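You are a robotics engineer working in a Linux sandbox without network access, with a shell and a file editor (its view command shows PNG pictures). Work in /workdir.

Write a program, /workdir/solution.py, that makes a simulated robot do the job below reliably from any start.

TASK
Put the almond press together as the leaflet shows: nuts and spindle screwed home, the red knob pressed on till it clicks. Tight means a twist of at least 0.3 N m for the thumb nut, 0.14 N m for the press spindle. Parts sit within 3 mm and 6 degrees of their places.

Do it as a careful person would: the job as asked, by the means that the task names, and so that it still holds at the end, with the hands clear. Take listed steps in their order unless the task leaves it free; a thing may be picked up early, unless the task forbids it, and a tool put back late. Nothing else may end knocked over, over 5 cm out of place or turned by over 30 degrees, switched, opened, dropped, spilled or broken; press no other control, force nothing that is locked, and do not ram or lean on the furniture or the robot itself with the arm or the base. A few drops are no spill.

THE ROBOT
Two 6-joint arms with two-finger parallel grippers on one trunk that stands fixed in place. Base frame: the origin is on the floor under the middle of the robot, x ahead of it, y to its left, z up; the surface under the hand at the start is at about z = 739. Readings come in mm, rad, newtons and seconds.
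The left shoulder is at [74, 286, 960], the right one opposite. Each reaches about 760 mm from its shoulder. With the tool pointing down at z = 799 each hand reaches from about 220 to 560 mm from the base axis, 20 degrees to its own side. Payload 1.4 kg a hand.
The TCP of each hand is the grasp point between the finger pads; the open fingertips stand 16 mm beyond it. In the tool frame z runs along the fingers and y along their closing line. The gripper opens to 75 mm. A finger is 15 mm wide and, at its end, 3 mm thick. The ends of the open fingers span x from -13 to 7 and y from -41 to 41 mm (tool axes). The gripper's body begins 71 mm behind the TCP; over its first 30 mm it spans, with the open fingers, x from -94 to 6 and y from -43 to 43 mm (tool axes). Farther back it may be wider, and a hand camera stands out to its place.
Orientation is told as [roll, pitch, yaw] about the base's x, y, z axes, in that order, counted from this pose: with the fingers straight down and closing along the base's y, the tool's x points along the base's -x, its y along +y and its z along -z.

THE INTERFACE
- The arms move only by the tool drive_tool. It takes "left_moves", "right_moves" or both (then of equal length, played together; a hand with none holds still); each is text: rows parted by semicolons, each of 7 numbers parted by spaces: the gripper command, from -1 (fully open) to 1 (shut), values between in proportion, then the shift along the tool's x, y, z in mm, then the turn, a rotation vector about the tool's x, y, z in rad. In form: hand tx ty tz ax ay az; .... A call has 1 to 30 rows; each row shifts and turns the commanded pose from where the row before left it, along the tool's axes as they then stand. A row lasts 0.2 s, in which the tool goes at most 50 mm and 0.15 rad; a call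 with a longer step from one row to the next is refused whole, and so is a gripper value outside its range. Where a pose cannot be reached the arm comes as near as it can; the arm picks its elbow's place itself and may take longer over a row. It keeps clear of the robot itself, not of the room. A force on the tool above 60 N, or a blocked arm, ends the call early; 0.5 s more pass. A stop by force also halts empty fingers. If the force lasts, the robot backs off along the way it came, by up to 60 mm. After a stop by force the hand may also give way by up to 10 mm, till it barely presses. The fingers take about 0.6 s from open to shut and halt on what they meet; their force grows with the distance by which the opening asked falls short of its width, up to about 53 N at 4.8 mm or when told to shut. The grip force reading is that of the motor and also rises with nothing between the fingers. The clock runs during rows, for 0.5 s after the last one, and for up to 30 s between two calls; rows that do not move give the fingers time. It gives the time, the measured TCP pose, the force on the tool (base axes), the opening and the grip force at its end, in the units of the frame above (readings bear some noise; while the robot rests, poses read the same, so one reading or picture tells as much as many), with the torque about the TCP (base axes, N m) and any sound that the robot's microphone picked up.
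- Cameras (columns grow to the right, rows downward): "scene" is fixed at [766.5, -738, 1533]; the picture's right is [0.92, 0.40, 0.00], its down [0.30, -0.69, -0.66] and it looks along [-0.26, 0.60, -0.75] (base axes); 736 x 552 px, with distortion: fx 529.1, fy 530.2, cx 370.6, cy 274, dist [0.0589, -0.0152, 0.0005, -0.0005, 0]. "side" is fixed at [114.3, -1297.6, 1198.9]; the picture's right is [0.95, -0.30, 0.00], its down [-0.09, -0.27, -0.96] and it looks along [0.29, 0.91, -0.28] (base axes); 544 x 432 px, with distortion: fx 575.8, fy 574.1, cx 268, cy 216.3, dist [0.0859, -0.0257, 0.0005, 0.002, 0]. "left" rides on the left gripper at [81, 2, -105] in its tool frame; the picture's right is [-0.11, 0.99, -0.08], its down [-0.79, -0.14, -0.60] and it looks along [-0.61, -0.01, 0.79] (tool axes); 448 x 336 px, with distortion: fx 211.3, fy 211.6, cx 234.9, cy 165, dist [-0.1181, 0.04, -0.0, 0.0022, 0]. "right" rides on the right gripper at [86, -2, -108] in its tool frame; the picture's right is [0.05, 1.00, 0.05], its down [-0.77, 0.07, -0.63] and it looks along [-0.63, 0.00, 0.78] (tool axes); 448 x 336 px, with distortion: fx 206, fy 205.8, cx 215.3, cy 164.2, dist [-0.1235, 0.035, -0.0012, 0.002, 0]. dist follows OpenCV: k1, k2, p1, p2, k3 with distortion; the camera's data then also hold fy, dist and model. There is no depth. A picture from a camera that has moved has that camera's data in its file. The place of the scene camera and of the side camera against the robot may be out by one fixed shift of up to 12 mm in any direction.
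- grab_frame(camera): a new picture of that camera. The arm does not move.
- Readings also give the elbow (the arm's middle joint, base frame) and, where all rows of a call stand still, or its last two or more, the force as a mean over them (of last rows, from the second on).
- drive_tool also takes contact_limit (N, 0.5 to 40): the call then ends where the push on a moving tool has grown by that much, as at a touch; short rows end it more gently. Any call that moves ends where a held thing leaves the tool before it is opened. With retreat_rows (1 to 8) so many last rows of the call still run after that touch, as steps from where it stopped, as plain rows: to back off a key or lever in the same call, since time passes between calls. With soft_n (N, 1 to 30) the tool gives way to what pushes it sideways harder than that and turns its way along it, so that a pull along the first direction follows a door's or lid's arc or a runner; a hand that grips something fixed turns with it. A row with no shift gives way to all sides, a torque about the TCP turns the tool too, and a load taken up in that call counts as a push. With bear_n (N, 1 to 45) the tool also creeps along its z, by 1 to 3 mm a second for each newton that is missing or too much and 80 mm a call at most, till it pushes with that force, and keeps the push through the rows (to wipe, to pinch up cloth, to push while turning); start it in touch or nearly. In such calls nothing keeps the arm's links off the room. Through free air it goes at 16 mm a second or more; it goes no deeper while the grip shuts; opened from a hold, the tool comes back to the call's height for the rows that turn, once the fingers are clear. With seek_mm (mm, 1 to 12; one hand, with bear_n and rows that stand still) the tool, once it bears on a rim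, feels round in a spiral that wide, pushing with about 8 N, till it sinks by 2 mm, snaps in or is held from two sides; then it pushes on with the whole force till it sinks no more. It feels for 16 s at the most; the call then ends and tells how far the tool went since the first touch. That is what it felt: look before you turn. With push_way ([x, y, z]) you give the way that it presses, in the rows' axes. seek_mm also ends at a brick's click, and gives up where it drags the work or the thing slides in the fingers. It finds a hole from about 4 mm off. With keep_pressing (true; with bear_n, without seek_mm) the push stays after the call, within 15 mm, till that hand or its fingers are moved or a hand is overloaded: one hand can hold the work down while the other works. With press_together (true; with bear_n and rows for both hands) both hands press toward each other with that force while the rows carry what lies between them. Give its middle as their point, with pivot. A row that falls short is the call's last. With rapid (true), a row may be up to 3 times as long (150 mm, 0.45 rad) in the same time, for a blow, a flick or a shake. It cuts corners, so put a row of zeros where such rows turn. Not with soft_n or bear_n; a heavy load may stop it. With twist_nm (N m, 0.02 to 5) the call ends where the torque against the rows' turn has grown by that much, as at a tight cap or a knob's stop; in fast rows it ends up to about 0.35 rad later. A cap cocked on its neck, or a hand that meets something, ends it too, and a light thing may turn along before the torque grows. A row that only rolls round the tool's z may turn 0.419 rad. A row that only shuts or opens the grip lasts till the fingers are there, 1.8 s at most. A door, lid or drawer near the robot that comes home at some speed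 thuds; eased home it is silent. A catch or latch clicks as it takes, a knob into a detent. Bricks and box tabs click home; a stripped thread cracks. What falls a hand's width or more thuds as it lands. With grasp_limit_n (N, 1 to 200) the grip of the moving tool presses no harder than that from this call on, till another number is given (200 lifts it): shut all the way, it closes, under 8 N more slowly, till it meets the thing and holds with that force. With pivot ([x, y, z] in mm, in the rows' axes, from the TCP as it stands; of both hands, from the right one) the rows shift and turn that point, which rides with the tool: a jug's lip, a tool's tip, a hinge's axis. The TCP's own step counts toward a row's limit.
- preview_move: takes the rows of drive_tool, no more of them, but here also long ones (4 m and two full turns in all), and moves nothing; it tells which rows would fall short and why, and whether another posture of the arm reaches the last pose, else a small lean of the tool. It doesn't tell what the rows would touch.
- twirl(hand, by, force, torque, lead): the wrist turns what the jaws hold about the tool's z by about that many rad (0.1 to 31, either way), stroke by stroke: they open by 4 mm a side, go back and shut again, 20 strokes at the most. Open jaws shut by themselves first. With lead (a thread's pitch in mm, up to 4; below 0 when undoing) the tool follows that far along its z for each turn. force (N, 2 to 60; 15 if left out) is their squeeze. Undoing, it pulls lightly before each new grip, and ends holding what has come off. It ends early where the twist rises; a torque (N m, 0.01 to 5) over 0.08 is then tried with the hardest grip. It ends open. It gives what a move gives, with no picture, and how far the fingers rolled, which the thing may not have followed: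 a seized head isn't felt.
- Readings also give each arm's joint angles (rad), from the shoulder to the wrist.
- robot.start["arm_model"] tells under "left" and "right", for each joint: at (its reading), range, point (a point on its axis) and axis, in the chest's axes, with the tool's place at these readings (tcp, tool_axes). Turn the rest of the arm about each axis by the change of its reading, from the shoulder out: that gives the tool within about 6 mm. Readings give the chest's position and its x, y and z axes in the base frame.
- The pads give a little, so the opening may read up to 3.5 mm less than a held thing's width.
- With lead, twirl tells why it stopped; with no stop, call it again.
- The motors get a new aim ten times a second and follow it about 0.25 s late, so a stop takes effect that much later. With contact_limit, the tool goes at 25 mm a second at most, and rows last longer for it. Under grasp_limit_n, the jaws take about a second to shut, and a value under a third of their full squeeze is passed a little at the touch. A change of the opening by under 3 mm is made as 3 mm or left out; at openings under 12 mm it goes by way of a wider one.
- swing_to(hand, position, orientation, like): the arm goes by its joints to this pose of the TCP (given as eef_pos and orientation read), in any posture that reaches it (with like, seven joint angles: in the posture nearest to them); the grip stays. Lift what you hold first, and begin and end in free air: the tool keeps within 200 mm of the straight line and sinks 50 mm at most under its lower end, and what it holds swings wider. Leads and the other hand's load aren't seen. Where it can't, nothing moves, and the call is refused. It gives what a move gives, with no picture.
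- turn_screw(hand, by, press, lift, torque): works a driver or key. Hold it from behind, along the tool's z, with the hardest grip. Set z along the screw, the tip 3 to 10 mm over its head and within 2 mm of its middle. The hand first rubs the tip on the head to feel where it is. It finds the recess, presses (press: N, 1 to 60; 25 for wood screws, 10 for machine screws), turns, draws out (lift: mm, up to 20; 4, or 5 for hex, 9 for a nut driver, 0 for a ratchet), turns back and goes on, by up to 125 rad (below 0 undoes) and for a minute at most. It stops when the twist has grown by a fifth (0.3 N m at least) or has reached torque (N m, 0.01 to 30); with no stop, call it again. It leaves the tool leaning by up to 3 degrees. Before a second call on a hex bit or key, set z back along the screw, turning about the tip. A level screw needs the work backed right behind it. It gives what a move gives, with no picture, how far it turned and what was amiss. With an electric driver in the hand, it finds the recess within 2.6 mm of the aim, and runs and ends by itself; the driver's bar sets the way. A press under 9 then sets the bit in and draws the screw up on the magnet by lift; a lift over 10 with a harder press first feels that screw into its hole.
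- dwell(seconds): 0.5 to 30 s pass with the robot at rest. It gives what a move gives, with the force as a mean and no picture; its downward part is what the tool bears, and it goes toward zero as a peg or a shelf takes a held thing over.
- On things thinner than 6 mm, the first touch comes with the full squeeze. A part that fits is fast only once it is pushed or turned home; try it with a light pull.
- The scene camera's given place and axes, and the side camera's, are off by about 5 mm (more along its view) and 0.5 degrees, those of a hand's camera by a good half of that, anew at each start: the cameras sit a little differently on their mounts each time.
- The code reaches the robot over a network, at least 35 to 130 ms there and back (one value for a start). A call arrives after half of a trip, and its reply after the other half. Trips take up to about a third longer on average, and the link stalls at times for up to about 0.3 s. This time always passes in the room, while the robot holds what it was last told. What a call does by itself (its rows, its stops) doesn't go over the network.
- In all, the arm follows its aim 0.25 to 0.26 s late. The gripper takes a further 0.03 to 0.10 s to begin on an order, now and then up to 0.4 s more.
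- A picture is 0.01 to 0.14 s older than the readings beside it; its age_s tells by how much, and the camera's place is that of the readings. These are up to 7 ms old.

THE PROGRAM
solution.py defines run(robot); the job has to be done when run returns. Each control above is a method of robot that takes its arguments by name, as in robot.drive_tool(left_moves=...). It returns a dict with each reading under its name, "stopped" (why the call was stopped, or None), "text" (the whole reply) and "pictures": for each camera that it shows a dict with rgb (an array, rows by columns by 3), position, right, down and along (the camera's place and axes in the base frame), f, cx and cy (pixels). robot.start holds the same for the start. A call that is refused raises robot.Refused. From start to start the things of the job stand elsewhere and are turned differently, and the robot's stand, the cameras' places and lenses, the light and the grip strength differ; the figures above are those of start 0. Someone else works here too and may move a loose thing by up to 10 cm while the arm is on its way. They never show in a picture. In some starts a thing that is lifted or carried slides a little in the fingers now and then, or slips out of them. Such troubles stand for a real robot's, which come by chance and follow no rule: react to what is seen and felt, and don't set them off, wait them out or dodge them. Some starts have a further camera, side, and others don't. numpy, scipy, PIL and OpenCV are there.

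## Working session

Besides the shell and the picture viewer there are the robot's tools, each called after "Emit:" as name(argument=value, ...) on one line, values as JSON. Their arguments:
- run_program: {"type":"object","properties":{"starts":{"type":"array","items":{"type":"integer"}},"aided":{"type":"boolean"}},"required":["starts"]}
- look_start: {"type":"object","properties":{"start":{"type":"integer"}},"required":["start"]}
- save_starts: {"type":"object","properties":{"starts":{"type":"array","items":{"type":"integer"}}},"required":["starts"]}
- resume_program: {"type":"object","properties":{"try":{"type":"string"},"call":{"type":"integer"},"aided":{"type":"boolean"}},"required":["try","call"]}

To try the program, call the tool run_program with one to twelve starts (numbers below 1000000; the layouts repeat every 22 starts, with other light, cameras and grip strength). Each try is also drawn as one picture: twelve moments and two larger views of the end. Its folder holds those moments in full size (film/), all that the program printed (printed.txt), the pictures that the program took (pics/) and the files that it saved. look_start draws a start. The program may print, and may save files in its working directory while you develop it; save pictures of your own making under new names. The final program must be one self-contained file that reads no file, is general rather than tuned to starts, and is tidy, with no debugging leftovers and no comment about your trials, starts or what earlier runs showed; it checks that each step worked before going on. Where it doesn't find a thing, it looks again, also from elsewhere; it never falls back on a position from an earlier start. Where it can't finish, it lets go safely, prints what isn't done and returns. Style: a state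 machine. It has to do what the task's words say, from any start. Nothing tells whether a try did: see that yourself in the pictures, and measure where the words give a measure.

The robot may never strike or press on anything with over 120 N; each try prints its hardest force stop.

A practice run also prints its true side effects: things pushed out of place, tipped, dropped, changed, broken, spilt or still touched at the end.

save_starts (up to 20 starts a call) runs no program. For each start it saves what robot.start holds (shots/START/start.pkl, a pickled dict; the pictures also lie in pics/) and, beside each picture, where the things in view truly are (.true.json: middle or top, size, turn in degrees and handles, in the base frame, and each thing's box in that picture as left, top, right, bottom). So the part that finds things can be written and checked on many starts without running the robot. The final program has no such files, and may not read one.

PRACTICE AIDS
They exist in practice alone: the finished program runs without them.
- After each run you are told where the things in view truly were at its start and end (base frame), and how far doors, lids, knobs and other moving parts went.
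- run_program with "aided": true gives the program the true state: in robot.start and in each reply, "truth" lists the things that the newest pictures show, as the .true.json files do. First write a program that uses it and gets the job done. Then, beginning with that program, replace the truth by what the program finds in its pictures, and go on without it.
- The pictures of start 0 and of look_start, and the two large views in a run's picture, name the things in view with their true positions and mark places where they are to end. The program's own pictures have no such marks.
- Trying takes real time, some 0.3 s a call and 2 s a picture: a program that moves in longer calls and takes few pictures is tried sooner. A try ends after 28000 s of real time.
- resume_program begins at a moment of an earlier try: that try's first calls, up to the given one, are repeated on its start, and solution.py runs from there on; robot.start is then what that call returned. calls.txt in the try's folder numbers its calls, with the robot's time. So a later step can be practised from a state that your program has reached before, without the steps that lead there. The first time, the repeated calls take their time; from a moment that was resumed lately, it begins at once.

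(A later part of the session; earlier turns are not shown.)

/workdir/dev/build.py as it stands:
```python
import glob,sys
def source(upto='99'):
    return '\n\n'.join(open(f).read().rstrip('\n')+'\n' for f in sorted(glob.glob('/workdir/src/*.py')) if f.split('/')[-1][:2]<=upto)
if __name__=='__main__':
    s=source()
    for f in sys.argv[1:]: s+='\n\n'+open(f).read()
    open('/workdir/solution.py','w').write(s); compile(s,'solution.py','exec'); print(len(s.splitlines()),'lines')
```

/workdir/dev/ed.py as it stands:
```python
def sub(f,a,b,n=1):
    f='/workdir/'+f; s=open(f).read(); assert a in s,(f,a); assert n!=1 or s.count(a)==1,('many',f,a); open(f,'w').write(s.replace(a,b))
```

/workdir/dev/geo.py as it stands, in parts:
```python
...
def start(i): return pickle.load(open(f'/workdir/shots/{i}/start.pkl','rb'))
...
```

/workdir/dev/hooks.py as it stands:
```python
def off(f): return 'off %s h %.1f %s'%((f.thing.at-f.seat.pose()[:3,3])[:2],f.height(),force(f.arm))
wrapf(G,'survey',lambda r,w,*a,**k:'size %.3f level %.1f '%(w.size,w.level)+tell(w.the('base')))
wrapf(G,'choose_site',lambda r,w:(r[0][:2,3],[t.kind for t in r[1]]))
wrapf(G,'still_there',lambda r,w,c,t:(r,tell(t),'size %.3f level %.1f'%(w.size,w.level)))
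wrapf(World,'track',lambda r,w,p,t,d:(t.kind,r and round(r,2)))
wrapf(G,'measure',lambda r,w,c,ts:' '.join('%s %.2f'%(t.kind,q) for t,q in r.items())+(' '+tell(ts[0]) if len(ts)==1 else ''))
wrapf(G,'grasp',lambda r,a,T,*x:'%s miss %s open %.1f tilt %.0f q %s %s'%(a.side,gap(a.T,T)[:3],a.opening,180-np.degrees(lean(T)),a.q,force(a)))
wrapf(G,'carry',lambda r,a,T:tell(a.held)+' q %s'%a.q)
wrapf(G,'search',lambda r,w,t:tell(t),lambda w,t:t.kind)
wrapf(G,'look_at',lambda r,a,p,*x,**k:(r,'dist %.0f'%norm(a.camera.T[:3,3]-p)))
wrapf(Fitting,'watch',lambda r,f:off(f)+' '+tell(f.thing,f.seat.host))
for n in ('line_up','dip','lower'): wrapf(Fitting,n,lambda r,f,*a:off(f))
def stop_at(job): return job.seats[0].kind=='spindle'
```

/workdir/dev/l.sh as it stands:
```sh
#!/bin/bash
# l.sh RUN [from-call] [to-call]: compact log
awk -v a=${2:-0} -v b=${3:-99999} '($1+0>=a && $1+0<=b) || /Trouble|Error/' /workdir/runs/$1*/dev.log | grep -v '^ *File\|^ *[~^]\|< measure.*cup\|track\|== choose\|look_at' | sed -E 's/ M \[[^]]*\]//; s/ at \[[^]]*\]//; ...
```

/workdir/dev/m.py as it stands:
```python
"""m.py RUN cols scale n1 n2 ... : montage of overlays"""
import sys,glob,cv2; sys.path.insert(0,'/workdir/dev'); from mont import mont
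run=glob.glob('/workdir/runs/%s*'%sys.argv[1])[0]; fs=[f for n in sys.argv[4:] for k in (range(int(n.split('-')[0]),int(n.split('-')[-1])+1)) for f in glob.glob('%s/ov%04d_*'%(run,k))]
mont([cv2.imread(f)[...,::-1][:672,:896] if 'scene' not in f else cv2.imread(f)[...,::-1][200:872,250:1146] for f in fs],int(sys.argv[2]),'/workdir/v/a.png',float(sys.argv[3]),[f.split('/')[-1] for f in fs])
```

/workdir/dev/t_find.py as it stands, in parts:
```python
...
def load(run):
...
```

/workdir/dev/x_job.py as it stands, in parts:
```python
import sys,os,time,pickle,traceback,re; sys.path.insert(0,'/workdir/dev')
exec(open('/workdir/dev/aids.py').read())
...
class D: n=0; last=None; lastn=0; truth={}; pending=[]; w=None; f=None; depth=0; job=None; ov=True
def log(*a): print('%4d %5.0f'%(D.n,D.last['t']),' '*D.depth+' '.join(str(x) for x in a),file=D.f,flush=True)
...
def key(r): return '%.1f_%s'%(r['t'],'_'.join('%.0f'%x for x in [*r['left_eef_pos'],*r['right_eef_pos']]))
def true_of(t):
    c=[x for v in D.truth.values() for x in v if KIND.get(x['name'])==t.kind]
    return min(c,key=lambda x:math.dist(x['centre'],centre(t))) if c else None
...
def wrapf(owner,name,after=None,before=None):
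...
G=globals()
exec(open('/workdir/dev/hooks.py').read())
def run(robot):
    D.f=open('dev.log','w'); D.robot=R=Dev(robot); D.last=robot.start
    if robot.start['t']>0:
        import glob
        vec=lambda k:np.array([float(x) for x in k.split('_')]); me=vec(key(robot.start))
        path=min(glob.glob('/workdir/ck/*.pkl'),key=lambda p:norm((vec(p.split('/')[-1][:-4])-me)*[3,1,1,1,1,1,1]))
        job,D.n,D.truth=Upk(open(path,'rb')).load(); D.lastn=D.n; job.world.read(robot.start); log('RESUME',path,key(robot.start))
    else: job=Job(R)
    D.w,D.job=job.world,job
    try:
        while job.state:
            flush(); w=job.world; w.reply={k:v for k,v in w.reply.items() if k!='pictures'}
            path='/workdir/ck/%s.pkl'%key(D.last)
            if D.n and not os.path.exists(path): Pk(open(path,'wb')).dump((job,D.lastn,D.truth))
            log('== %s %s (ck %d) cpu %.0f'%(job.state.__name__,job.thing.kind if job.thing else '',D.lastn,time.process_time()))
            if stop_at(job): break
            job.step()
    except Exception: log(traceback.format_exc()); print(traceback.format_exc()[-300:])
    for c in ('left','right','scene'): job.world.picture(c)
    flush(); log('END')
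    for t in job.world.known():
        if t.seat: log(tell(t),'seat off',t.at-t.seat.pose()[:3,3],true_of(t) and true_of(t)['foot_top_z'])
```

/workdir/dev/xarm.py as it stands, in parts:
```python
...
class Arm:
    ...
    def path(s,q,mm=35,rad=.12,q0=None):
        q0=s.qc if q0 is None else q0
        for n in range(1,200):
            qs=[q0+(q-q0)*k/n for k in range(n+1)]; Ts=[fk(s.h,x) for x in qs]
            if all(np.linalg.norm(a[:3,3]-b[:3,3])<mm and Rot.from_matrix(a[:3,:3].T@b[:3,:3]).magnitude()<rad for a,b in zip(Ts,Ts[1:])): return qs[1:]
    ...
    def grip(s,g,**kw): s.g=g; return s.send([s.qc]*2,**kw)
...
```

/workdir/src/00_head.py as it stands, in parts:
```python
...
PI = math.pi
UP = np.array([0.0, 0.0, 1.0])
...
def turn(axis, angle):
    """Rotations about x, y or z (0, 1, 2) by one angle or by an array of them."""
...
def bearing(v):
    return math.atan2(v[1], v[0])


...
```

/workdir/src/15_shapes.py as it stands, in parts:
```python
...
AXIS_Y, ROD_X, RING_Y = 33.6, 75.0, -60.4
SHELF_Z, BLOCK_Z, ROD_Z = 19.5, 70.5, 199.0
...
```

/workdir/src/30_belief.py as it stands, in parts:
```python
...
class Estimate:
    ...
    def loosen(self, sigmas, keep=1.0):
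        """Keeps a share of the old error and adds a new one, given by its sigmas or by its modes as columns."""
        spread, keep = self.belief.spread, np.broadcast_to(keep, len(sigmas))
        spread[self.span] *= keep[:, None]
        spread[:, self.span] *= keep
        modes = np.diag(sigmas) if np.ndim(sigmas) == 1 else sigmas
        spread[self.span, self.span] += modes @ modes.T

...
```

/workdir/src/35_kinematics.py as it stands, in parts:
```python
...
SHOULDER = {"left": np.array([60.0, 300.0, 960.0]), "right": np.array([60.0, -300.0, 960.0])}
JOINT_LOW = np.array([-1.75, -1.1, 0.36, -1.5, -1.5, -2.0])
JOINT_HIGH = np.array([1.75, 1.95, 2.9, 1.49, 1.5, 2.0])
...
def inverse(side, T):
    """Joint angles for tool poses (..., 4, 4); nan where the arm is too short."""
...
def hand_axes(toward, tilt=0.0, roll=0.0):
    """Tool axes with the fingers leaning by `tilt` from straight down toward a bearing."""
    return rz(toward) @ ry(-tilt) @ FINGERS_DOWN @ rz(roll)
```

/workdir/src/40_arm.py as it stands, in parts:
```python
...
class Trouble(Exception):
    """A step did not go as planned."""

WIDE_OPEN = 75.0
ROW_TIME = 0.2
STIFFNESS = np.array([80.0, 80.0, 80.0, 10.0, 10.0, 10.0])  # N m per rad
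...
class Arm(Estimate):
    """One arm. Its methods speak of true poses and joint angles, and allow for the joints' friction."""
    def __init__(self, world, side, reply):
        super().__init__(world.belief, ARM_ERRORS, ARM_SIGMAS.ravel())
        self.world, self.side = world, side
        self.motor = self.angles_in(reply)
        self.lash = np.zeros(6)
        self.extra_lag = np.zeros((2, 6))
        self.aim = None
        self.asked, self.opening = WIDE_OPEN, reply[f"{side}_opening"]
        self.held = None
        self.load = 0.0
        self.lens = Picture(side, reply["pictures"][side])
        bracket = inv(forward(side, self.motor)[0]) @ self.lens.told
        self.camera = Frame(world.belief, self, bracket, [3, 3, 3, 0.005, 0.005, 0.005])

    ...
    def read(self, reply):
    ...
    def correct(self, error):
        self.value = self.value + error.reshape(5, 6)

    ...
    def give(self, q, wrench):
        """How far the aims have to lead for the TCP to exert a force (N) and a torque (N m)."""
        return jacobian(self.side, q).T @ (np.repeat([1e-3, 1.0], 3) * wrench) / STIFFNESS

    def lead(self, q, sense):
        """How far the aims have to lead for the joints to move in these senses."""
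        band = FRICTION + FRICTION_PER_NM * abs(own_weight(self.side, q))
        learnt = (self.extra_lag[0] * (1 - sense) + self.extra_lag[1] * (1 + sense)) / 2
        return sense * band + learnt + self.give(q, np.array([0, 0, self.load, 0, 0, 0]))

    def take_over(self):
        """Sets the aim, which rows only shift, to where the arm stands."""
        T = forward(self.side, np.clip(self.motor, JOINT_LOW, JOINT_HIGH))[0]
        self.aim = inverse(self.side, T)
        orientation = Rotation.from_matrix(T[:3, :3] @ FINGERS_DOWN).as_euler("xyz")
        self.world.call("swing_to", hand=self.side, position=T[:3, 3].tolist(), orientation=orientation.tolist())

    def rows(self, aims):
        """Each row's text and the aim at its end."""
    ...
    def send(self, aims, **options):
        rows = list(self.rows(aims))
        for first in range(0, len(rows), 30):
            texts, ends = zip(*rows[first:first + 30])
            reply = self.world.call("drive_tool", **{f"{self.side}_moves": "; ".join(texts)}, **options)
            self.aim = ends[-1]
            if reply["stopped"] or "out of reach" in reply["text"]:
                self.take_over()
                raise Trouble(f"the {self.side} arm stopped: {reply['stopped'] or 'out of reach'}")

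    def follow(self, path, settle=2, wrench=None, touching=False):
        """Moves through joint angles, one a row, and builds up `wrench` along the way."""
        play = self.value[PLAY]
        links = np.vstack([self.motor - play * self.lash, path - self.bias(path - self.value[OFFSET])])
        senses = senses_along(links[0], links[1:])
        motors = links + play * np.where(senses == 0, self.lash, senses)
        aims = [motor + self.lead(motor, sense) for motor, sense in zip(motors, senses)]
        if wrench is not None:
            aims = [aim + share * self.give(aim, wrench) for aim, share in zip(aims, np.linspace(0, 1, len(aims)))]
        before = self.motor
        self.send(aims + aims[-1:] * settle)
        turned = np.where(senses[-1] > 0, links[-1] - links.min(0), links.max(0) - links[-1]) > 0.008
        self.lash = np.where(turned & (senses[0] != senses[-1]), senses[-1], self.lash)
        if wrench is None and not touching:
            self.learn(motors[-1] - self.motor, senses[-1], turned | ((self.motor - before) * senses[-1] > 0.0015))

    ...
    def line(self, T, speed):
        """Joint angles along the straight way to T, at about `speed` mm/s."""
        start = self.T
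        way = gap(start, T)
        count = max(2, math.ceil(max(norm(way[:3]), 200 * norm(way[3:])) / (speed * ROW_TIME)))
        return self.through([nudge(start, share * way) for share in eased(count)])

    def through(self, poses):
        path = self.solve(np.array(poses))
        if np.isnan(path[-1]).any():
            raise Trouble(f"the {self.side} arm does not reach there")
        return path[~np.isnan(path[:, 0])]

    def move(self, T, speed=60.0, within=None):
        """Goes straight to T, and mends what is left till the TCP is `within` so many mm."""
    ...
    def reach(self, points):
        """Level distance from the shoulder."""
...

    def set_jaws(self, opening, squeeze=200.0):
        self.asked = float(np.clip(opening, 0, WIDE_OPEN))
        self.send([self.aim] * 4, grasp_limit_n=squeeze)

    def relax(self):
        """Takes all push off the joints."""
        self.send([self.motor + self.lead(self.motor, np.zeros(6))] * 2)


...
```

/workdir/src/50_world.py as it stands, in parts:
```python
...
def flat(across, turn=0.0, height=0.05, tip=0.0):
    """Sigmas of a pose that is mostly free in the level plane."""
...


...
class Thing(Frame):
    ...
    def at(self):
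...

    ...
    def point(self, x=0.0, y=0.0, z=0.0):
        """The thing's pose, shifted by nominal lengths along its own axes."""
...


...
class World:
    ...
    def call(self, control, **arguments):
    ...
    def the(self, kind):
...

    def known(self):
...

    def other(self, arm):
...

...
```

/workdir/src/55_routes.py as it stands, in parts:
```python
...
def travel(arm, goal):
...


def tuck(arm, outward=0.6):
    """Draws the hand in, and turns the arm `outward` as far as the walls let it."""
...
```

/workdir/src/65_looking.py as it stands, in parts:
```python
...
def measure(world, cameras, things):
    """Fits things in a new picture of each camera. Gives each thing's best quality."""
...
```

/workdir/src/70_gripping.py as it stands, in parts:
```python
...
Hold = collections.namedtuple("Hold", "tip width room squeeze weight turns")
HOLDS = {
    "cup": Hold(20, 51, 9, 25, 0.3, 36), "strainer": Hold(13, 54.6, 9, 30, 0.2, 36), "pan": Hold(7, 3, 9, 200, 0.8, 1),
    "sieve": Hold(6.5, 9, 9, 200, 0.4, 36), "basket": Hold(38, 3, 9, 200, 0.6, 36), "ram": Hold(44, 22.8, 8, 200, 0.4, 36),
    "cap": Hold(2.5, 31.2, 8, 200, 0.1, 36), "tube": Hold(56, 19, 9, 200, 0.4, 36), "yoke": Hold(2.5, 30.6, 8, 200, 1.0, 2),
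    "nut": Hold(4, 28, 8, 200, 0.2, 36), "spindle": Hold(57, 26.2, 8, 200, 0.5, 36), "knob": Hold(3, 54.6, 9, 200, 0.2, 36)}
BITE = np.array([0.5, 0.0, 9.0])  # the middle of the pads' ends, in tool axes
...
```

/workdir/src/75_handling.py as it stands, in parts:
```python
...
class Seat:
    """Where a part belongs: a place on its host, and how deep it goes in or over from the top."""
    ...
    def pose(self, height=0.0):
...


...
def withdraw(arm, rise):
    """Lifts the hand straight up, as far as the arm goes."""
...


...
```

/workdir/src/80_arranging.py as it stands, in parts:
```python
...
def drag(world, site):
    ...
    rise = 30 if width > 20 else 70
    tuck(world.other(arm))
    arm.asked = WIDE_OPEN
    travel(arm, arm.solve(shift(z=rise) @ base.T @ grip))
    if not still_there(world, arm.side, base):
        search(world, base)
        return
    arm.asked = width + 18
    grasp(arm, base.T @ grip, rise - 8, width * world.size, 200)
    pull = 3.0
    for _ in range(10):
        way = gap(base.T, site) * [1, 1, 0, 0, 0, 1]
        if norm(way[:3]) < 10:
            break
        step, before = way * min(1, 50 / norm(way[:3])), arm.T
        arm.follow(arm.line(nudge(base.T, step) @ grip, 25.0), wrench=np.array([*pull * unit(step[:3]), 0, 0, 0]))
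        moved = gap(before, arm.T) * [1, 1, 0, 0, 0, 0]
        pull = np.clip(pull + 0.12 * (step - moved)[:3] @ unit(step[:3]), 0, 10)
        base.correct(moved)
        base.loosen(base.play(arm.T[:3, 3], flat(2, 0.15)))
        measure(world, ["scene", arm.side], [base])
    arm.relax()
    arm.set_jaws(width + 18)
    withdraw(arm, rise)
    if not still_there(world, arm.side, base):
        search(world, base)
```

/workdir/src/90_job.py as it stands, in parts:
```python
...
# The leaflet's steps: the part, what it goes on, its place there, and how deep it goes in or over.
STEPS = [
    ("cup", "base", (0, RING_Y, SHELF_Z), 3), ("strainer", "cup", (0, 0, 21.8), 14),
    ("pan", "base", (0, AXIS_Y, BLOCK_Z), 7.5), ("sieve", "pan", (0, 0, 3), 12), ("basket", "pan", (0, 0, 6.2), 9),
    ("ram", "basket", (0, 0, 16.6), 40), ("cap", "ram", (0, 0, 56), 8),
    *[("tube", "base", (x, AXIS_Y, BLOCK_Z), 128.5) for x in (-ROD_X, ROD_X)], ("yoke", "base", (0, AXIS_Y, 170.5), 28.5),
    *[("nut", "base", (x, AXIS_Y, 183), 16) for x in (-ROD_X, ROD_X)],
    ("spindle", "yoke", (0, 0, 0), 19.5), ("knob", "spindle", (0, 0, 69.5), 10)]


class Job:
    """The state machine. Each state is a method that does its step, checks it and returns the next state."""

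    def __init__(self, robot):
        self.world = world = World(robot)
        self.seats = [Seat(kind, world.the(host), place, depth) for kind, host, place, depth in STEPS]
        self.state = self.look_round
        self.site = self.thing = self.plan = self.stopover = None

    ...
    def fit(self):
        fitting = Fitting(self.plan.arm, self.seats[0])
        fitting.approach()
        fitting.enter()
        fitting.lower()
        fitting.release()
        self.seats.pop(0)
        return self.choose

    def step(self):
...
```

```bash
cd /workdir && sed 's/\.0\([], ]\)/\1/g; s/  */ /g' runs/014*/dev.log | sed '/END/q' | cut -c1-230
```

```text
 470 1288 RESUME /workdir/ck/1013.8_339_130_1039_328_-75_978.pkl 1288.5_339_130_1040_323_-64_950
 470 1288 == choose nut (ck 470) cpu 2
 474 1295 free nut 31 base [387, -112] 118 q5 -0.312 lag 0.017 45.6 F [-6.5 -5.5 -2.8] M [0.05, -0.14, 0.06]
 476 1297 free nut 31 base [387, -112] 118 q5 -0.284 lag 0.016 45.6 F [-7.6 -6.2 -3.5] M [0.19, 0.04, 0.08]
 478 1298 free nut 31 base [387, -112] 118 q5 -0.253 lag 0.012 45.6 F [-6.4 -5.1 -3.5] M [0.08, -0.04, 0.09]
 480 1300 shut nut 31 base [387, -112] 118 q5 -0.248 lag 0.006 28.1 F [-7.4 -5.5 0.1] M [0.11, -0.04, 0.11]
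 482 1302 step nut 31 base [387, -112] 118 q5 -0.246 lag 0.032 28.1 F [-8.3 -4.9 1. ] M [0.18, -0.05, 0.27]
 484 1304 step nut 30 base [387, -112] 118 q5 -0.226 lag 0.038 28.1 F [-6.2 -3.7 0.1] M [0.03, 0.17, 0.33]
 486 1305 step nut 29 base [387, -112] 118 q5 -0.202 lag 0.041 28.1 F [-8.3 -5.7 -0.3] M [0.2, -0.09, 0.36]
 488 1307 step nut 27 base [387, -112] 118 q5 -0.181 lag 0.047 28.1 F [-1. 2.3 -0.8] M [0.03, 0.15, 0.39]
 490 1308 step nut 26 base [387, -112] 118 q5 -0.156 lag 0.048 28.1 F [-7.3 -4. -1.1] M [0.03, 0.2, 0.43]
 492 1310 step nut 24 base [387, -112] 118 q5 -0.135 lag 0.054 28.1 F [-4.5 -2.2 -2.1] M [0.04, 0.13, 0.48]
 494 1311 step nut 23 base [387, -112] 118 q5 -0.106 lag 0.052 28.1 F [-7.9 -4.1 -1. ] M [-0.01, 0.08, 0.52]
 496 1313 step nut 21 base [387, -112] 118 q5 -0.084 lag 0.058 28.1 F [-5.1 -2.4 -1.2] M [-0.09, -0.02, 0.56]
 498 1314 step nut 21 base [387, -112] 118 q5 -0.059 lag 0.059 28.4 F [-6.7 -4.2 0.6] M [0.12, -0.06, 0.53]
 500 1316 step nut 20 base [387, -112] 118 q5 -0.030 lag 0.057 28.4 F [-4.4 -2.1 -1.5] M [0.02, -0.15, 0.5]
 502 1317 step nut 20 base [387, -112] 118 q5 0.002 lag 0.051 28.4 F [-2.4 -1. -1.4] M [0.09, -0.03, 0.46]
 504 1319 step nut 19 base [387, -112] 118 q5 0.032 lag 0.048 28.4 F [-1.7 0. -0.7] M [-0.02, -0.11, 0.42]
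 506 1320 step nut 19 base [387, -112] 118 q5 0.066 lag 0.042 28.1 F [ 2.1 4.6 -0.2] M [0.02, -0.08, 0.35]
 508 1322 step nut 19 base [387, -112] 118 q5 0.099 lag 0.035 28.1 F [2.2 4.9 1.5] M [0.01, -0.12, 0.27]
 510 1324 step nut 19 base [387, -112] 118 q5 0.132 lag 0.029 28.1 F [7.9 8.8 0. ] M [-0.26, -0.08, 0.2]
 512 1325 step nut 19 base [387, -112] 118 q5 0.166 lag 0.021 27.8 F [-2. 1.2 1.5] M [0.07, -0.02, 0.15]
 514 1327 step nut 19 base [387, -112] 118 q5 0.201 lag 0.014 27.8 F [7.4 7.9 1.5] M [-0.28, -0.04, 0.11]
 516 1328 step nut 19 base [387, -112] 118 q5 0.236 lag 0.005 27.3 F [7.2 6.5 1.7] M [-0.04, 0.14, 0.08]
 518 1330 step nut 19 base [387, -112] 118 q5 0.251 lag 0.017 27.3 F [ 3.7 4.8 -2.2] M [-0.12, -0.08, 0.11]
 520 1331 step nut 19 base [387, -112] 118 q5 0.270 lag 0.025 27.3 F [6.8 7.1 1. ] M [-0.02, -0.12, 0.18]
 522 1333 step nut 19 base [387, -112] 118 q5 0.291 lag 0.031 27 F [7. 7.9 1.2] M [-0.26, 0.11, 0.31]
 524 1334 step nut 19 base [387, -112] 118 q5 0.300 lag 0.050 27 F [5.7 6.9 0.9] M [-0.03, -0.09, 0.43]
 526 1336 step nut 18 base [387, -112] 118 q5 0.313 lag 0.063 27 F [ 5.4 4.8 -0.2] M [0.01, -0.02, 0.56]
 528 1338 step nut 18 base [387, -112] 118 q5 0.335 lag 0.068 27 F [8.1 8.6 1.6] M [-0.24, 0.05, 0.64]
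 531 1338 END
```

```bash
cd /workdir
cat > src/85_fastening.py <<'E'
# ---------------------------------------------------------------- screwing and pressing

# For each threaded part: where the pads bite on it, its pitch, its way from the thread's start to home,
# the twist (N m) that counts as tight, and the twist to stop at.
Thread = collections.namedtuple("Thread", "bite pitch travel tight enough")
THREADED = {"nut": Thread(12.5, 1.25, 8.0, 0.3, 0.55), "spindle": Thread(63.5, 3.0, 15.0, 0.14, 0.35)}
STROKE = 1.7


def watch_press(world, cameras):
    """Measures the press as it stands, which a hand may have pushed a little."""
    base = world.the("base")
    base.loosen(flat(1.0, 0.012))
    return measure(world, cameras, [base, *(thing for thing in world.known() if thing.seat)])


class Screwing:
    """Turns a part down its thread from above, stroke by stroke."""

    def __init__(self, world, thing):
        self.world, self.thing, self.thread = world, thing, THREADED[thing.kind]
        self.arm = min(world.arms.values(), key=lambda arm: abs(arm.reach(thing.at) - 300))
        self.toward = bearing(thing.at - SHOULDER[self.arm.side])
        self.gape = HOLDS[thing.kind].width + 20

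    def tool(self, roll, lift=0.0):
        R = hand_axes(self.toward, 0.0, roll)
        return pose(R, self.thing.at + UP * (self.thread.bite * self.world.size + lift) - R @ BITE)

    def left(self):
        """How far (mm) the part seems to be from home."""
        return self.thing.at[2] - self.thing.seat.pose(-self.thread.travel)[2, 3]

    def roll(self, start, end, step=0.125, sink=0.0):
        shares = np.linspace(0, 1, 2 + int(abs(end - start) / step))[1:]
        poses = [self.tool(start + share * (end - start), -share * sink) for share in shares]
        self.arm.follow(self.arm.through(poses), settle=0, touching=True)

    def shut(self, squeeze):
        self.arm.set_jaws(0, squeeze)
        if abs(self.arm.opening - HOLDS[self.thing.kind].width * self.world.size) > 4:
            raise Trouble(f"the jaws missed the {self.thing.kind}")

    def come(self):
        arm = self.arm
        tuck(self.world.other(arm))
        arm.asked = self.gape
        travel(arm, arm.through([self.tool(-STROKE, 25)])[0])
        watch_press(self.world, [arm.side, "scene"])
        arm.move(self.tool(-STROKE), speed=30.0, within=2.0)

    def stroke(self, squeeze):
        """One turn of the wrist, with a squeeze so light that the pads slip once the part is home."""
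        sink = min(self.thread.pitch * STROKE / PI, max(self.left(), 0))
        self.shut(squeeze)
        self.roll(-STROKE, STROKE, sink=sink + 0.5)
        self.thing.correct(np.array([0, 0, -sink, 0, 0, 0]))
        self.thing.loosen(flat(0.1, height=0.3 * self.thread.pitch, tip=0.003))
        self.arm.set_jaws(self.gape)
        self.roll(STROKE, -STROKE)
        watch_press(self.world, [self.arm.side])

    def twist(self):
        """The wrist's torque about the fingers, with its friction."""
        return STIFFNESS[5] * (self.arm.aim[5] - self.arm.motor[5])

    def tighten(self):
        """Turns on in small steps with the hardest grip. Gives the greatest twist that the part has taken."""
        self.roll(-STROKE, -0.5)
        self.roll(-0.5, -0.4, 0.025)
        friction, most = self.twist(), 0.0
        self.shut(200)
        for angle in np.arange(-0.35, 0.46, 0.05):
            self.roll(angle - 0.05, angle, 0.025)
            most = max(most, self.twist() - friction)
            if most >= self.thread.enough:
                break
        self.roll(angle, angle - max(self.twist() - friction, 0) / STIFFNESS[5])
        self.arm.set_jaws(self.gape)
        self.roll(angle, -STROKE)
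        watch_press(self.world, [self.arm.side, "scene"])
        return most

    def leave(self):
        withdraw(self.arm, 35)


def press_on(world, thing):
    """Presses a part down with the shut fingertips, harder and harder. True once it has clicked."""
    arm = min(world.arms.values(), key=lambda arm: arm.reach(thing.at))

    def tool(height):
        # At this tilt the push runs through the wrist.
        R = hand_axes(bearing(thing.at - SHOULDER[arm.side]), 0.17)
        return pose(R, thing.point(z=15)[:3, 3] + height * UP - R @ [6, 0, 15])

    tuck(world.other(arm))
    arm.asked = 8.0
    travel(arm, arm.through([tool(15)])[0])
    watch_press(world, [arm.side, "scene"])
    arm.move(tool(4), speed=20.0, within=2.0)
    arm.follow(arm.line(tool(-2), 10.0), touching=True)
    for force in range(8, 50, 8):
        if "click" not in world.heard:
            arm.follow(arm.through([tool(-3)] * 4), wrench=np.array([0, 0, -force, 0, 0, 0]))
    arm.follow(arm.through([arm.T] * 5), wrench=np.zeros(6))
    withdraw(arm, 25)
    return "click" in world.heard
E
python3 - <<'E'
import sys; sys.path.insert(0,'/workdir/dev')
from ed import sub
s=open('/workdir/src/90_job.py').read()
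a=s.index('STEPS = ['); b=s.index('class Job')
s=s[:a]+'''STEPS = [
    ("cup", "base", (0, RING_Y, SHELF_Z + 1.3), 3), ("strainer", "cup", (0, 0, 21.5), 14),
    ("pan", "base", (0, AXIS_Y, BLOCK_Z + 1.2), 7), ("sieve", "pan", (0, 0, 4.5), 12), ("basket", "pan", (0, 0, 8), 8),
    ("ram", "basket", (0, 0, 0.5), 57), ("cap", "ram", (0, 0, 57), 8),
    *[("tube", "base", (x, AXIS_Y, BLOCK_Z + 1), 127.5) for x in (-ROD_X, ROD_X)], ("yoke", "base", (0, AXIS_Y, 172.7), 26.3),
    *[("nut", "base", (x, AXIS_Y, 193), 6) for x in (-ROD_X, ROD_X)],
    ("spindle", "yoke", (0, 0, -8.5), 28), ("knob", "spindle", (0, 0, 74), 5.5)]


'''+s[b:]
s=s.replace('''        self.seats.pop(0)
        return self.choose
''','''        return self.screw if self.thing.kind in THREADED else self.press if self.thing.kind == "knob" else self.tick_off

    def screw(self):
        screwing = Screwing(self.world, self.thing)
        thread = screwing.thread
        screwing.come()
        for squeeze in (12, 16, 22, 30, 30):
            for _ in range(1 + math.ceil(max(screwing.left(), 0.1) * PI / (thread.pitch * STROKE))):
                screwing.stroke(squeeze)
            if screwing.tighten() >= thread.tight + 0.05:
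                screwing.leave()
                return self.tick_off
        raise Trouble(f"the {self.thing.kind} does not get tight")

    def press(self):
        if not press_on(self.world, self.thing):
            raise Trouble("the knob has not clicked")
        return self.tick_off

    def tick_off(self):
        self.seats.pop(0)
        self.world.heard = ""
        return self.choose
''')
open('/workdir/src/90_job.py','w').write(s)
sub('src/40_arm.py','''        if wrench is not None:
            aims = [aim + share * self.give(aim, wrench) for aim, share in zip(aims, np.linspace(0, 1, len(aims)))]
''','''        pushes = np.linspace(self.push, np.zeros(6) if wrench is None else wrench, len(aims))
        aims, self.push = [aim + self.give(aim, push) for aim, push in zip(aims, pushes)], pushes[-1]
''')
sub('src/40_arm.py','''        self.load = 0.0
''','''        self.load, self.push = 0.0, np.zeros(6)
''')
sub('src/40_arm.py','''        self.aim = inverse(self.side, T)
''','''        self.aim, self.push = inverse(self.side, T), np.zeros(6)
''')
sub('src/40_arm.py','''        self.send([self.motor + self.lead(self.motor, np.zeros(6))] * 2)''','''        self.push = np.zeros(6)
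        self.send(np.linspace(self.aim, self.motor + self.lead(self.motor, np.zeros(6)), 5)[1:])''')
sub('src/85_fastening.py','''    arm.follow(arm.through([arm.T] * 5), wrench=np.zeros(6))
''','''    arm.relax()
''')
sub('src/70_gripping.py','"ram": Hold(44,','"ram": Hold(48,')
sub('dev/x_job.py','''log('RESUME',path,key(robot.start))''','''log('RESUME',path,key(robot.start)); refresh(job)''')
s=open('/workdir/dev/hooks.py').read()
s=s[:s.index('def stop_at')]+'''def truez(t):
    x=true_of(t); b=true_of(D.w.the('base')); return 'true %s yaw %s tilt %s base %s %s'%(x['foot_top_z'],x['yaw'],x['tilt'],b['centre'][:2],b['yaw']) if x else ''
wrapf(Screwing,'stroke',lambda r,s,*a:'left %.1f %s'%(s.left(),truez(s.thing)))
TW=[]
_tw=Screwing.twist
def tw(s): TW.append('%.2f/%.2f'%(_tw(s),D.last[s.arm.side+'_wrist_torque'][2])); return _tw(s)
Screwing.twist=tw
wrapf(Screwing,'tighten',lambda r,s:'%.2f left %.1f %s\\n%d '%(r,s.left(),truez(s.thing),D.n)+' '.join(TW.pop(0) for _ in list(TW)))
wrapf(G,'press_on',lambda r,w,t:(r,truez(t)))
def refresh(job):
    for a in job.world.arms.values(): a.__dict__.setdefault('push',np.zeros(6))
    job.seats=[Seat(k,job.world.the(h),p,d) for k,h,p,d in STEPS][len(STEPS)-len(job.seats):]
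def stop_at(job): return False
'''
open('/workdir/dev/hooks.py','w').write(s)
E
python3 dev/build.py dev/x_job.py
```

```text
2278 lines
```

Emit:
resume_program(try="011_start28", call=429, aided=true)

```text
start 28: the program ran to its end; ended at 1010 s after 39 calls; force stops 0; side effects: the hand isn't clear of ap nut0; picture: runs/015_start28/film.png
truly, at the start (base frame, mm): press base middle [478.0, -173.0, 841.0], turned 127.0 degrees; catch cup middle [481.0, 237.0, 758.0], turned -57.0 degrees; cup strainer middle [565.0, 2.0, 752.0], turned 59.0 degrees; drip pan middle [332.0, 109.0, 751.0], turned 13.0 degrees; sieve plate middle [325.0, 290.0, 749.0], turned -169.0 degrees; pulp basket middle [482.0, 110.0, 768.0], turned -165.0 degrees; press ram middle [620.0, 137.0, 772.0], turned -65.0 degrees; thrust cap middle [392.0, -374.0, 746.0], turned -10.0 degrees; press yoke middle [464.0, -473.0, 749.0], turned 101.0 degrees; spacer tube middle [586.0, -366.0, 795.0], turned 20.0 degrees; spacer tube middle [588.0, -430.0, 795.0], turned 163.0 degrees; press spindle middle [364.0, -485.0, 750.0], turned -67.0 degrees; press knob middle [660.0, -296.0, 747.0], turned -90.0 degrees; thumb nut middle [379.0, -530.0, 747.0], turned 102.0 degrees; thumb nut middle [302.0, -390.0, 747.0], turned -47.0 degrees; spindle holder middle [588.0, -430.0, 754.0], turned -89.0 degrees
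truly, at the end (base frame, mm): press base middle [387.0, -113.0, 841.0], turned 117.0 degrees; catch cup middle [443.0, -85.0, 779.0], turned -20.0 degrees; cup strainer middle [444.0, -84.0, 795.0], turned 86.0 degrees; drip pan middle [377.0, -118.0, 824.0], turned 117.0 degrees; sieve plate middle [359.0, -128.0, 827.0], turned -169.0 degrees; pulp basket middle [358.0, -127.0, 851.0], turned 152.0 degrees; press ram middle [358.0, -128.0, 855.0], turned -99.0 degrees; thrust cap middle [358.0, -128.0, 886.0], turned 28.0 degrees; press yoke middle [357.0, -128.0, 926.0], turned -63.0 degrees; spacer tube middle [322.0, -60.0, 864.0], turned 62.0 degrees; spacer tube middle [392.0, -196.0, 864.0], turned 177.0 degrees; press spindle middle [365.0, -485.0, 750.0], turned -66.0 degrees; press knob middle [660.0, -296.0, 747.0], turned -90.0 degrees; thumb nut middle [322.0, -60.0, 945.0], turned 19.0 degrees; thumb nut middle [392.0, -197.0, 946.0], turned 28.0 degrees
 set_jaws
    self.send([self.aim] * 4, grasp_limit_n=squeeze)
    ~~~~~~~~~^^^^^^^^^^^^^^^^^^^^^^^^^^^^^^^^^^^^^^^
  File "solution.py", line 811, in send
    raise Trouble(f"the {self.side} arm stopped: {reply['stopped'] or 'out of reach'}")
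<run_path>.Trouble: the right arm stopped: out of reach
```

```bash
cd /workdir; dev/l.sh 015 | sed '/END/q'
```

```text
 429 924 RESUME /workdir/ck/924.0_314_-37_1086_394_-201_983.pkl 924.0_315_-37_1085_394_-201_983
 429 924 == take nut (ck 429) 
 432 937 < still_there (True, 'nut lean 0.0 | relerr [-1.1 -0.4 -0.9] tilt 0'
 435 943 < grasp right miss [0.1 0.8 0.3] open 27.8 tilt 10 q [-0.6 0.8 1.7 0.5 0.1 0.6] F [0.5 -0.5 3.7]
 436 946 == fit nut (ck 436) 
 439 956 < carry nut lean 0.6 | relerr [-1. -0.7 -1. ] tilt 1 q [0.7 0.4 1.4 1.2 -0. 0.1]
 443 962 < watch off [-0.2 0.1] h 18.5 F [-5.3 -6.8 -3.7] nut lean 1.0 | relerr [-1.1 -0.7 -1. ] tilt 1
 447 966 < watch off [-1. -0.6] h 10.3 F [-0.2 -0.8 1.3] nut lean 0.5 | relerr [-0.9 -1.4 -2.1] tilt 1
 448 970 < line_up off [-0.1 -0. ] h 10.7 F [-0.1 1.1 0. ]
 449 973 < dip off [-0.4 -0.3] h 0.1 F [-1.1 -0.6 4. ]
 450 975 < lower off [-0.2 -0.3] h 0.5 F [7.6 5.2 3.2]
 455 979 < watch off [-0.3 -0.2] h -0.7 F [-6.6 -4.8 -3.8] nut lean 0.7 | relerr [-1.4 -1.2 -2.1] tilt 0
 455 979 == screw nut (ck 452) 
 464 1009 [drive_tool] right hand out of reach, approached as far as the arm can: row 1 (row 1: the arm can't take that pose from this posture; short by 0.0 mm and 0.07 r
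 465 1010 Traceback (most recent call last):
 job.step()
 self.state = self.state()
 screwing.stroke(squeeze)
 try: r=f(*a,**k)
 self.arm.set_jaws(self.gape)
 self.send([self.aim] * 4, grasp_limit_n=squeeze)
 raise Trouble(f"the {self.side} arm stopped: {reply['stopped'] or 'out of reach'}")
<run_path>.Trouble: the right arm stopped: out of reach

 468 1010 END
```

```bash
cd /workdir && grep 'out of reach,' runs/015*/dev.log; tail -12 runs/015*/calls.txt; cat runs/015*/printed.txt | head; python3 dev/m.py 015 3 .7 466-468
```

```text
 464  1009  [drive_tool] right hand out of reach, approached as far as the arm can: row 1 (row 1: the arm can't take that pose from this posture; short by 0.0 mm and 0.07 rad)
457 993.1 s drive_tool
458 994.0 s drive_tool
459 994.1 s grab_frame
460 994.5 s grab_frame
461 997.4 s drive_tool
462 1000.3 s drive_tool
463 1006.9 s drive_tool
464 1008.8 s drive_tool
465 1009.6 s swing_to
466 1009.8 s grab_frame
467 1009.9 s grab_frame
468 1010.0 s grab_frame
 set_jaws
    self.send([self.aim] * 4, grasp_limit_n=squeeze)
    ~~~~~~~~~^^^^^^^^^^^^^^^^^^^^^^^^^^^^^^^^^^^^^^^
  File "solution.py", line 811, in send
    raise Trouble(f"the {self.side} arm stopped: {reply['stopped'] or 'out of reach'}")
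<run_path>.Trouble: the right arm stopped: out of reach
```

View /workdir/v/a.png

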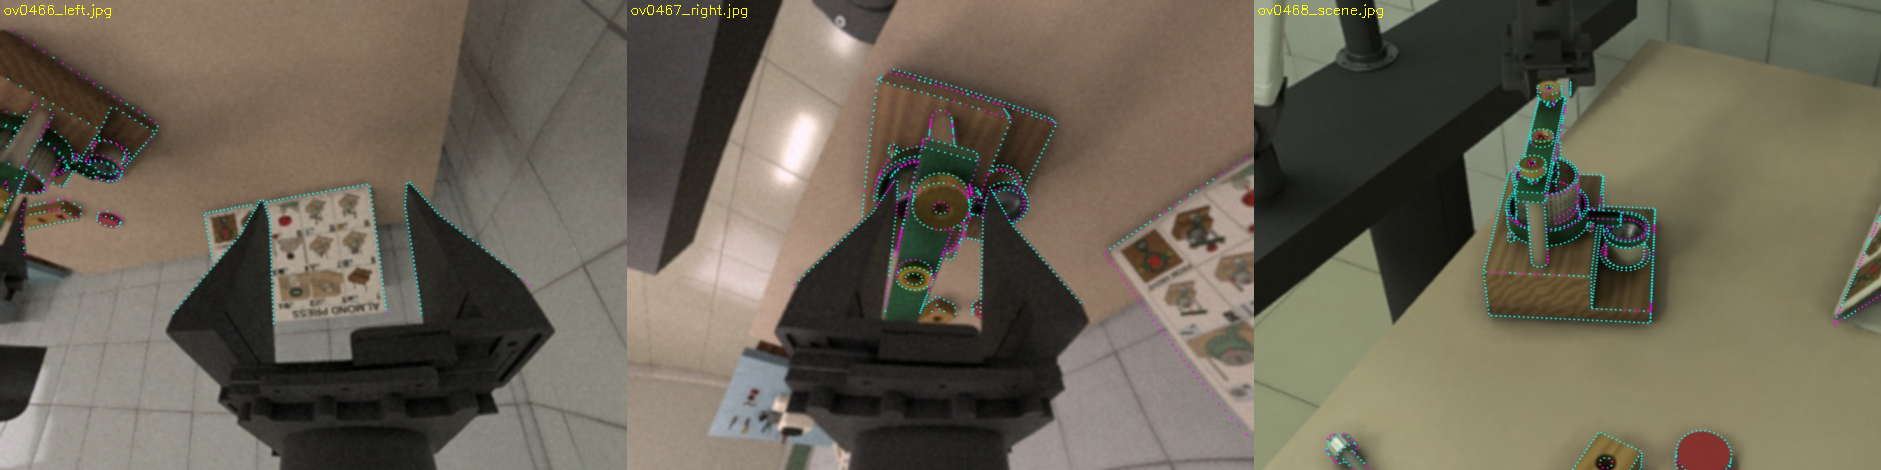

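```bash
cd /workdir && cat > dev/x_e1.py <<'E'
_send=Arm.send
def send(s,aims,**k):
    try: _send(s,aims,**k)
    finally: log('aims max',np.max(aims,0).round(3).tolist(),'last',aims[-1].round(3).tolist(),'motor',s.motor.round(3).tolist(),D.last[s.side+'_joint angles'])
Arm.send=send
_to=Arm.take_over
def to(s): log(D.last['text']); _to(s)
Arm.take_over=to
_st=Screwing.stroke
def st(s,q):
    _st(s,q); raise Trouble('enough')
Screwing.stroke=st
E
python3 dev/build.py dev/x_job.py dev/x_e1.py
```

```text
2292 lines
```

Emit:
resume_program(try="015_start28", call=452, aided=true)

```text
start 28: the program ran to its end; ended at 1009 s after 14 calls; force stops 0; side effects: the hand isn't clear of ap nut0; picture: runs/016_start28/film.png
truly, at the start (base frame, mm): press base middle [478.0, -173.0, 841.0], turned 127.0 degrees; catch cup middle [481.0, 237.0, 758.0], turned -57.0 degrees; cup strainer middle [565.0, 2.0, 752.0], turned 59.0 degrees; drip pan middle [332.0, 109.0, 751.0], turned 13.0 degrees; sieve plate middle [325.0, 290.0, 749.0], turned -169.0 degrees; pulp basket middle [482.0, 110.0, 768.0], turned -165.0 degrees; press ram middle [620.0, 137.0, 772.0], turned -65.0 degrees; thrust cap middle [392.0, -374.0, 746.0], turned -10.0 degrees; press yoke middle [464.0, -473.0, 749.0], turned 101.0 degrees; spacer tube middle [586.0, -366.0, 795.0], turned 20.0 degrees; spacer tube middle [588.0, -430.0, 795.0], turned 163.0 degrees; press spindle middle [364.0, -485.0, 750.0], turned -67.0 degrees; press knob middle [660.0, -296.0, 747.0], turned -90.0 degrees; thumb nut middle [379.0, -530.0, 747.0], turned 102.0 degrees; thumb nut middle [302.0, -390.0, 747.0], turned -47.0 degrees; spindle holder middle [588.0, -430.0, 754.0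], turned -89.0 degrees
truly, at the end (base frame, mm): press base middle [387.0, -113.0, 841.0], turned 117.0 degrees; catch cup middle [443.0, -85.0, 779.0], turned -20.0 degrees; cup strainer middle [444.0, -84.0, 795.0], turned 86.0 degrees; drip pan middle [377.0, -118.0, 824.0], turned 117.0 degrees; pulp basket middle [358.0, -127.0, 851.0], turned 152.0 degrees; press ram middle [358.0, -128.0, 855.0], turned -99.0 degrees; thrust cap middle [358.0, -128.0, 886.0], turned 28.0 degrees; press yoke middle [357.0, -128.0, 926.0], turned -63.0 degrees; spacer tube middle [321.0, -60.0, 864.0], turned 62.0 degrees; spacer tube middle [392.0, -196.0, 864.0], turned 177.0 degrees; press spindle middle [365.0, -485.0, 750.0], turned -66.0 degrees; press knob middle [660.0, -296.0, 747.0], turned -90.0 degrees; thumb nut middle [322.0, -60.0, 945.0], turned 19.0 degrees; thumb nut middle [392.0, -197.0, 946.0], turned 28.0 degrees
^^^^^^^^^^^^^^^^^^^^
  File "solution.py", line 2283, in send
    try: _send(s,aims,**k)
         ~~~~~^^^^^^^^^^^^
  File "solution.py", line 811, in send
    raise Trouble(f"the {self.side} arm stopped: {reply['stopped'] or 'out of reach'}")
<run_path>.Trouble: the right arm stopped: out of reach
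```

```bash
cd /workdir; grep 'aims max\|^right_\|reach,' runs/016*/dev.log | tail -16
```

```text
 455   992 aims max [0.846, 0.364, 1.467, 1.502, -0.019, 0.002] last [0.846, 0.364, 1.399, 1.411, -0.035, -1.67] motor [0.841, 0.349, 1.41, 1.437, -0.016, -1.666] [0.841, 0.349, 0.0, 1.41, 1.436, 1.555, -1.667]
 458   996 aims max [0.847, 0.369, 1.524, 1.408, 0.018, -1.649] last [0.847, 0.369, 1.524, 1.318, 0.018, -1.649] motor [0.841, 0.353, 1.501, 1.346, -0.006, -1.664] [0.841, 0.353, 0.0, 1.501, 1.346, 1.566, -1.665]
 459   999  aims max [0.847, 0.369, 1.524, 1.318, 0.018, -1.649] last [0.847, 0.369, 1.524, 1.318, 0.018, -1.649] motor [0.841, 0.356, 1.504, 1.342, -0.001, -1.665] [0.841, 0.356, 0.0, 1.504, 1.342, 1.569, -1.665]
 461  1006  aims max [0.849, 0.577, 1.518, 1.445, 0.022, 1.512] last [0.579, 0.325, 1.518, 1.316, 0.022, 1.512] motor [0.594, 0.367, 1.494, 1.339, -0.009, 1.471] [0.593, 0.367, 0.0, 1.494, 1.339, 1.562, 1.471]
 462  1008  [drive_tool] right hand out of reach, approached as far as the arm can: row 1 (row 1: the arm can't take that pose from this posture; short by 0.0 mm and 0.07 rad)
right_eef_pos: [322.5, -66.9, 954.5]
right_orientation: [-0.061, 0.019, -0.886]
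right_ft_force: [1.2, -0.2, -0.2]
right_mean force: [0.04, 0.41, -0.02]
right_wrist_torque: [-0.03, -0.04, -0.03]
right_opening: 47.8
right_finger_force: 0.0
right_joint angles: [0.595, 0.368, 0.0, 1.494, 1.342, 1.559, 1.482]
right_elbow: [155.0, -236.1, 1206.1]
right hand out of reach, approached as far as the arm can: row 1 (row 1: the arm can't take that pose from this posture; short by 0.0 mm and 0.07 rad)
 463  1009  aims max [0.579, 0.325, 1.518, 1.316, 0.022, 1.512] last [0.579, 0.325, 1.518, 1.316, 0.022, 1.512] motor [0.596, 0.368, 1.494, 1.342, -0.013, 1.482] [0.597, 0.368, 0.0, 1.494, 1.342, 1.559, 1.482]
```

```bash
cd /workdir && cat > solution.py <<'E'
def run(robot):
    def say(tag,r): print(tag,r.get('t'),r.get('right_joint angles'),r.get('right_ft_force'),r.get('right_opening'),[l for l in r['text'].splitlines() if 'reach' in l or 'row' in l])
    say('start',robot.start)
    row=lambda g:f'{g} 0 0 0 0 0 0'
    say('prev',robot.preview_move(right_moves=row(1)))
    say('still',robot.drive_tool(right_moves=row(1)))
    say('open',robot.drive_tool(right_moves='; '.join([row(-.28)]*4),grasp_limit_n=200))
    say('still',robot.drive_tool(right_moves=row(-.28)))
E
```

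```text
(no output)
```

Emit:
resume_program(try="016_start28", call=461)

```text
start 28: the program ran to its end; ended at 1010 s after 4 calls; force stops 0; side effects: the hand isn't clear of ap nut0; picture: runs/017_start28/film.png
truly, at the start (base frame, mm): press base middle [478.0, -173.0, 841.0], turned 127.0 degrees; catch cup middle [481.0, 237.0, 758.0], turned -57.0 degrees; cup strainer middle [565.0, 2.0, 752.0], turned 59.0 degrees; drip pan middle [332.0, 109.0, 751.0], turned 13.0 degrees; sieve plate middle [325.0, 290.0, 749.0], turned -169.0 degrees; pulp basket middle [482.0, 110.0, 768.0], turned -165.0 degrees; press ram middle [620.0, 137.0, 772.0], turned -65.0 degrees; thrust cap middle [392.0, -374.0, 746.0], turned -10.0 degrees; press yoke middle [464.0, -473.0, 749.0], turned 101.0 degrees; spacer tube middle [586.0, -366.0, 795.0], turned 20.0 degrees; spacer tube middle [588.0, -430.0, 795.0], turned 163.0 degrees; press spindle middle [364.0, -485.0, 750.0], turned -67.0 degrees; press knob middle [660.0, -296.0, 747.0], turned -90.0 degrees; thumb nut middle [379.0, -530.0, 747.0], turned 102.0 degrees; thumb nut middle [302.0, -390.0, 747.0], turned -47.0 degrees; spindle holder middle [588.0, -430.0, 754.0], turned -89.0 degrees
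truly, at the end (base frame, mm): press base middle [387.0, -113.0, 841.0], turned 117.0 degrees; catch cup middle [443.0, -85.0, 779.0], turned -20.0 degrees; cup strainer middle [444.0, -84.0, 795.0], turned 86.0 degrees; drip pan middle [377.0, -118.0, 824.0], turned 117.0 degrees; pulp basket middle [358.0, -127.0, 851.0], turned 152.0 degrees; press ram middle [358.0, -128.0, 855.0], turned -99.0 degrees; thrust cap middle [358.0, -128.0, 886.0], turned 28.0 degrees; press yoke middle [357.0, -128.0, 926.0], turned -63.0 degrees; spacer tube middle [321.0, -60.0, 864.0], turned 62.0 degrees; spacer tube middle [392.0, -196.0, 864.0], turned 177.0 degrees; press spindle middle [365.0, -485.0, 750.0], turned -66.0 degrees; press knob middle [660.0, -296.0, 747.0], turned -90.0 degrees; thumb nut middle [322.0, -60.0, 945.0], turned 19.0 degrees; thumb nut middle [392.0, -197.0, 946.0], turned 28.0 degrees
start 1006.3 [0.593, 0.367, 0.0, 1.494, 1.339, 1.562, 1.471] [5.3, 6.7, 1.5] 27.8 []
prev None None None None ['every row is in reach']
still 1007.2 [0.593, 0.367, 0.0, 1.496, 1.339, 1.562, 1.484] [5.5, 5.3, 1.3] 27.8 []
open 1008.7 [0.595, 0.368, 0.0, 1.494, 1.342, 1.559, 1.482] [-0.4, 0.8, 1.2] 47.8 ["right hand out of reach, approached as far as the arm can: row 1 (row 1: the arm can't take that pose from this posture; short by 0.0 mm and 0.052 rad)"]
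still 1009.5 [0.595, 0.368, 0.0, 1.494, 1.342, 1.559, 1.482] [0.2, 1.4, -0.8] 47.8 []
```

```bash
cd /workdir
python3 - <<'E'
import sys,pickle; sys.path.insert(0,'/workdir/dev')
from ed import sub
m=pickle.load(open('/workdir/shots/0/start.pkl','rb'))['arm_model']['right']
print([j['range'] for j in m['joints']] if 'joints' in m else m)
sub('src/40_arm.py','''            if reply["stopped"] or "out of reach" in reply["text"]:''','''            if reply["stopped"] or ("out of reach" in reply["text"] and not options):''')
sub('src/40_arm.py','''        rows = list(self.rows(aims))''','''        rows = list(self.rows(np.clip(aims, JOINT_LOW - 0.015, JOINT_HIGH + 0.015)))''')
sub('src/40_arm.py','''    def set_jaws(self, opening, squeeze=200.0):
        self.asked = float(np.clip(opening, 0, WIDE_OPEN))
        self.send([self.aim] * 4, grasp_limit_n=squeeze)
''','''    def shut(self, squeeze):
        self.asked = 0.0
        self.send([self.aim] * 3, grasp_limit_n=squeeze)

    def open(self, opening):
        """Opening from a hold may reset the robot's aim."""
        self.asked = min(opening, WIDE_OPEN)
        self.send([self.aim] * 2, grasp_limit_n=HARDEST)
        self.take_over()
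''')
sub('src/40_arm.py','WIDE_OPEN = 75.0\n','WIDE_OPEN, HARDEST = 75.0, 200.0\n')
import re,glob
for f in glob.glob('/workdir/src/*.py'):
    s=open(f).read(); t=s.replace('set_jaws(0, ','shut(').replace('set_jaws(','open(').replace('self.shut(200)','self.shut(HARDEST)').replace('world.size, 200)','world.size, HARDEST)')
    if t!=s: open(f,'w').write(t)
open('/workdir/dev/hooks.py','a').write('''_send=Arm.send
def send(s,aims,**k):
    _send(s,aims,**k)
    w=np.array([*D.last.get(s.side+'_mean force',D.last[s.side+'_ft_force']),*D.last[s.side+'_wrist_torque']])
    d=(s.aim-s.motor+s.give(s.motor,w))*1000
    if abs(d[:3]).max()>14: log('AIM?',d,k)
Arm.send=send
''')
E
python3 dev/build.py dev/x_job.py
```

```text
{'at': [0.19076, 0.10873, 0.0, 1.7003, 1.32139, 1.57097, 0.18221], 'range': [[-2.58309, 3.01942], [-1.53589, 2.05949], [0.0, 0.0], [0.03491, 3.05433], [-1.53589, 1.53589], [0.03491, 3.10669], [-2.05949, 2.05949]], 'point': [[60.0, -300.0, -40.9], [79.6, -296.2, 0.0], [79.6, -296.2, 0.0], [107.8, -290.8, 262.4], [355.4, -242.9, 262.9], [395.0, -235.3, 189.4], [356.6, -242.7, 153.6]], 'axis': [[0.0, 0.0, 1.0], [-0.1896, 0.9819, 0.0], [0.0, 0.0, 0.0], [-0.1896, 0.9819, 0.0], [-0.1896, 0.9819, 0.0], [-0.9818, -0.1896, -0.0112], [0.011, 0.0019, -0.9999]], 'slides': [False, False, False, False, False, False, False], 'tcp': [314.1, -242.9, 22.2], 'tool_axes': [[-0.9999, -0.0086, -0.0111], [-0.0086, 1.0, 0.0018], [0.011, 0.0019, -0.9999]]}
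2284 lines
```

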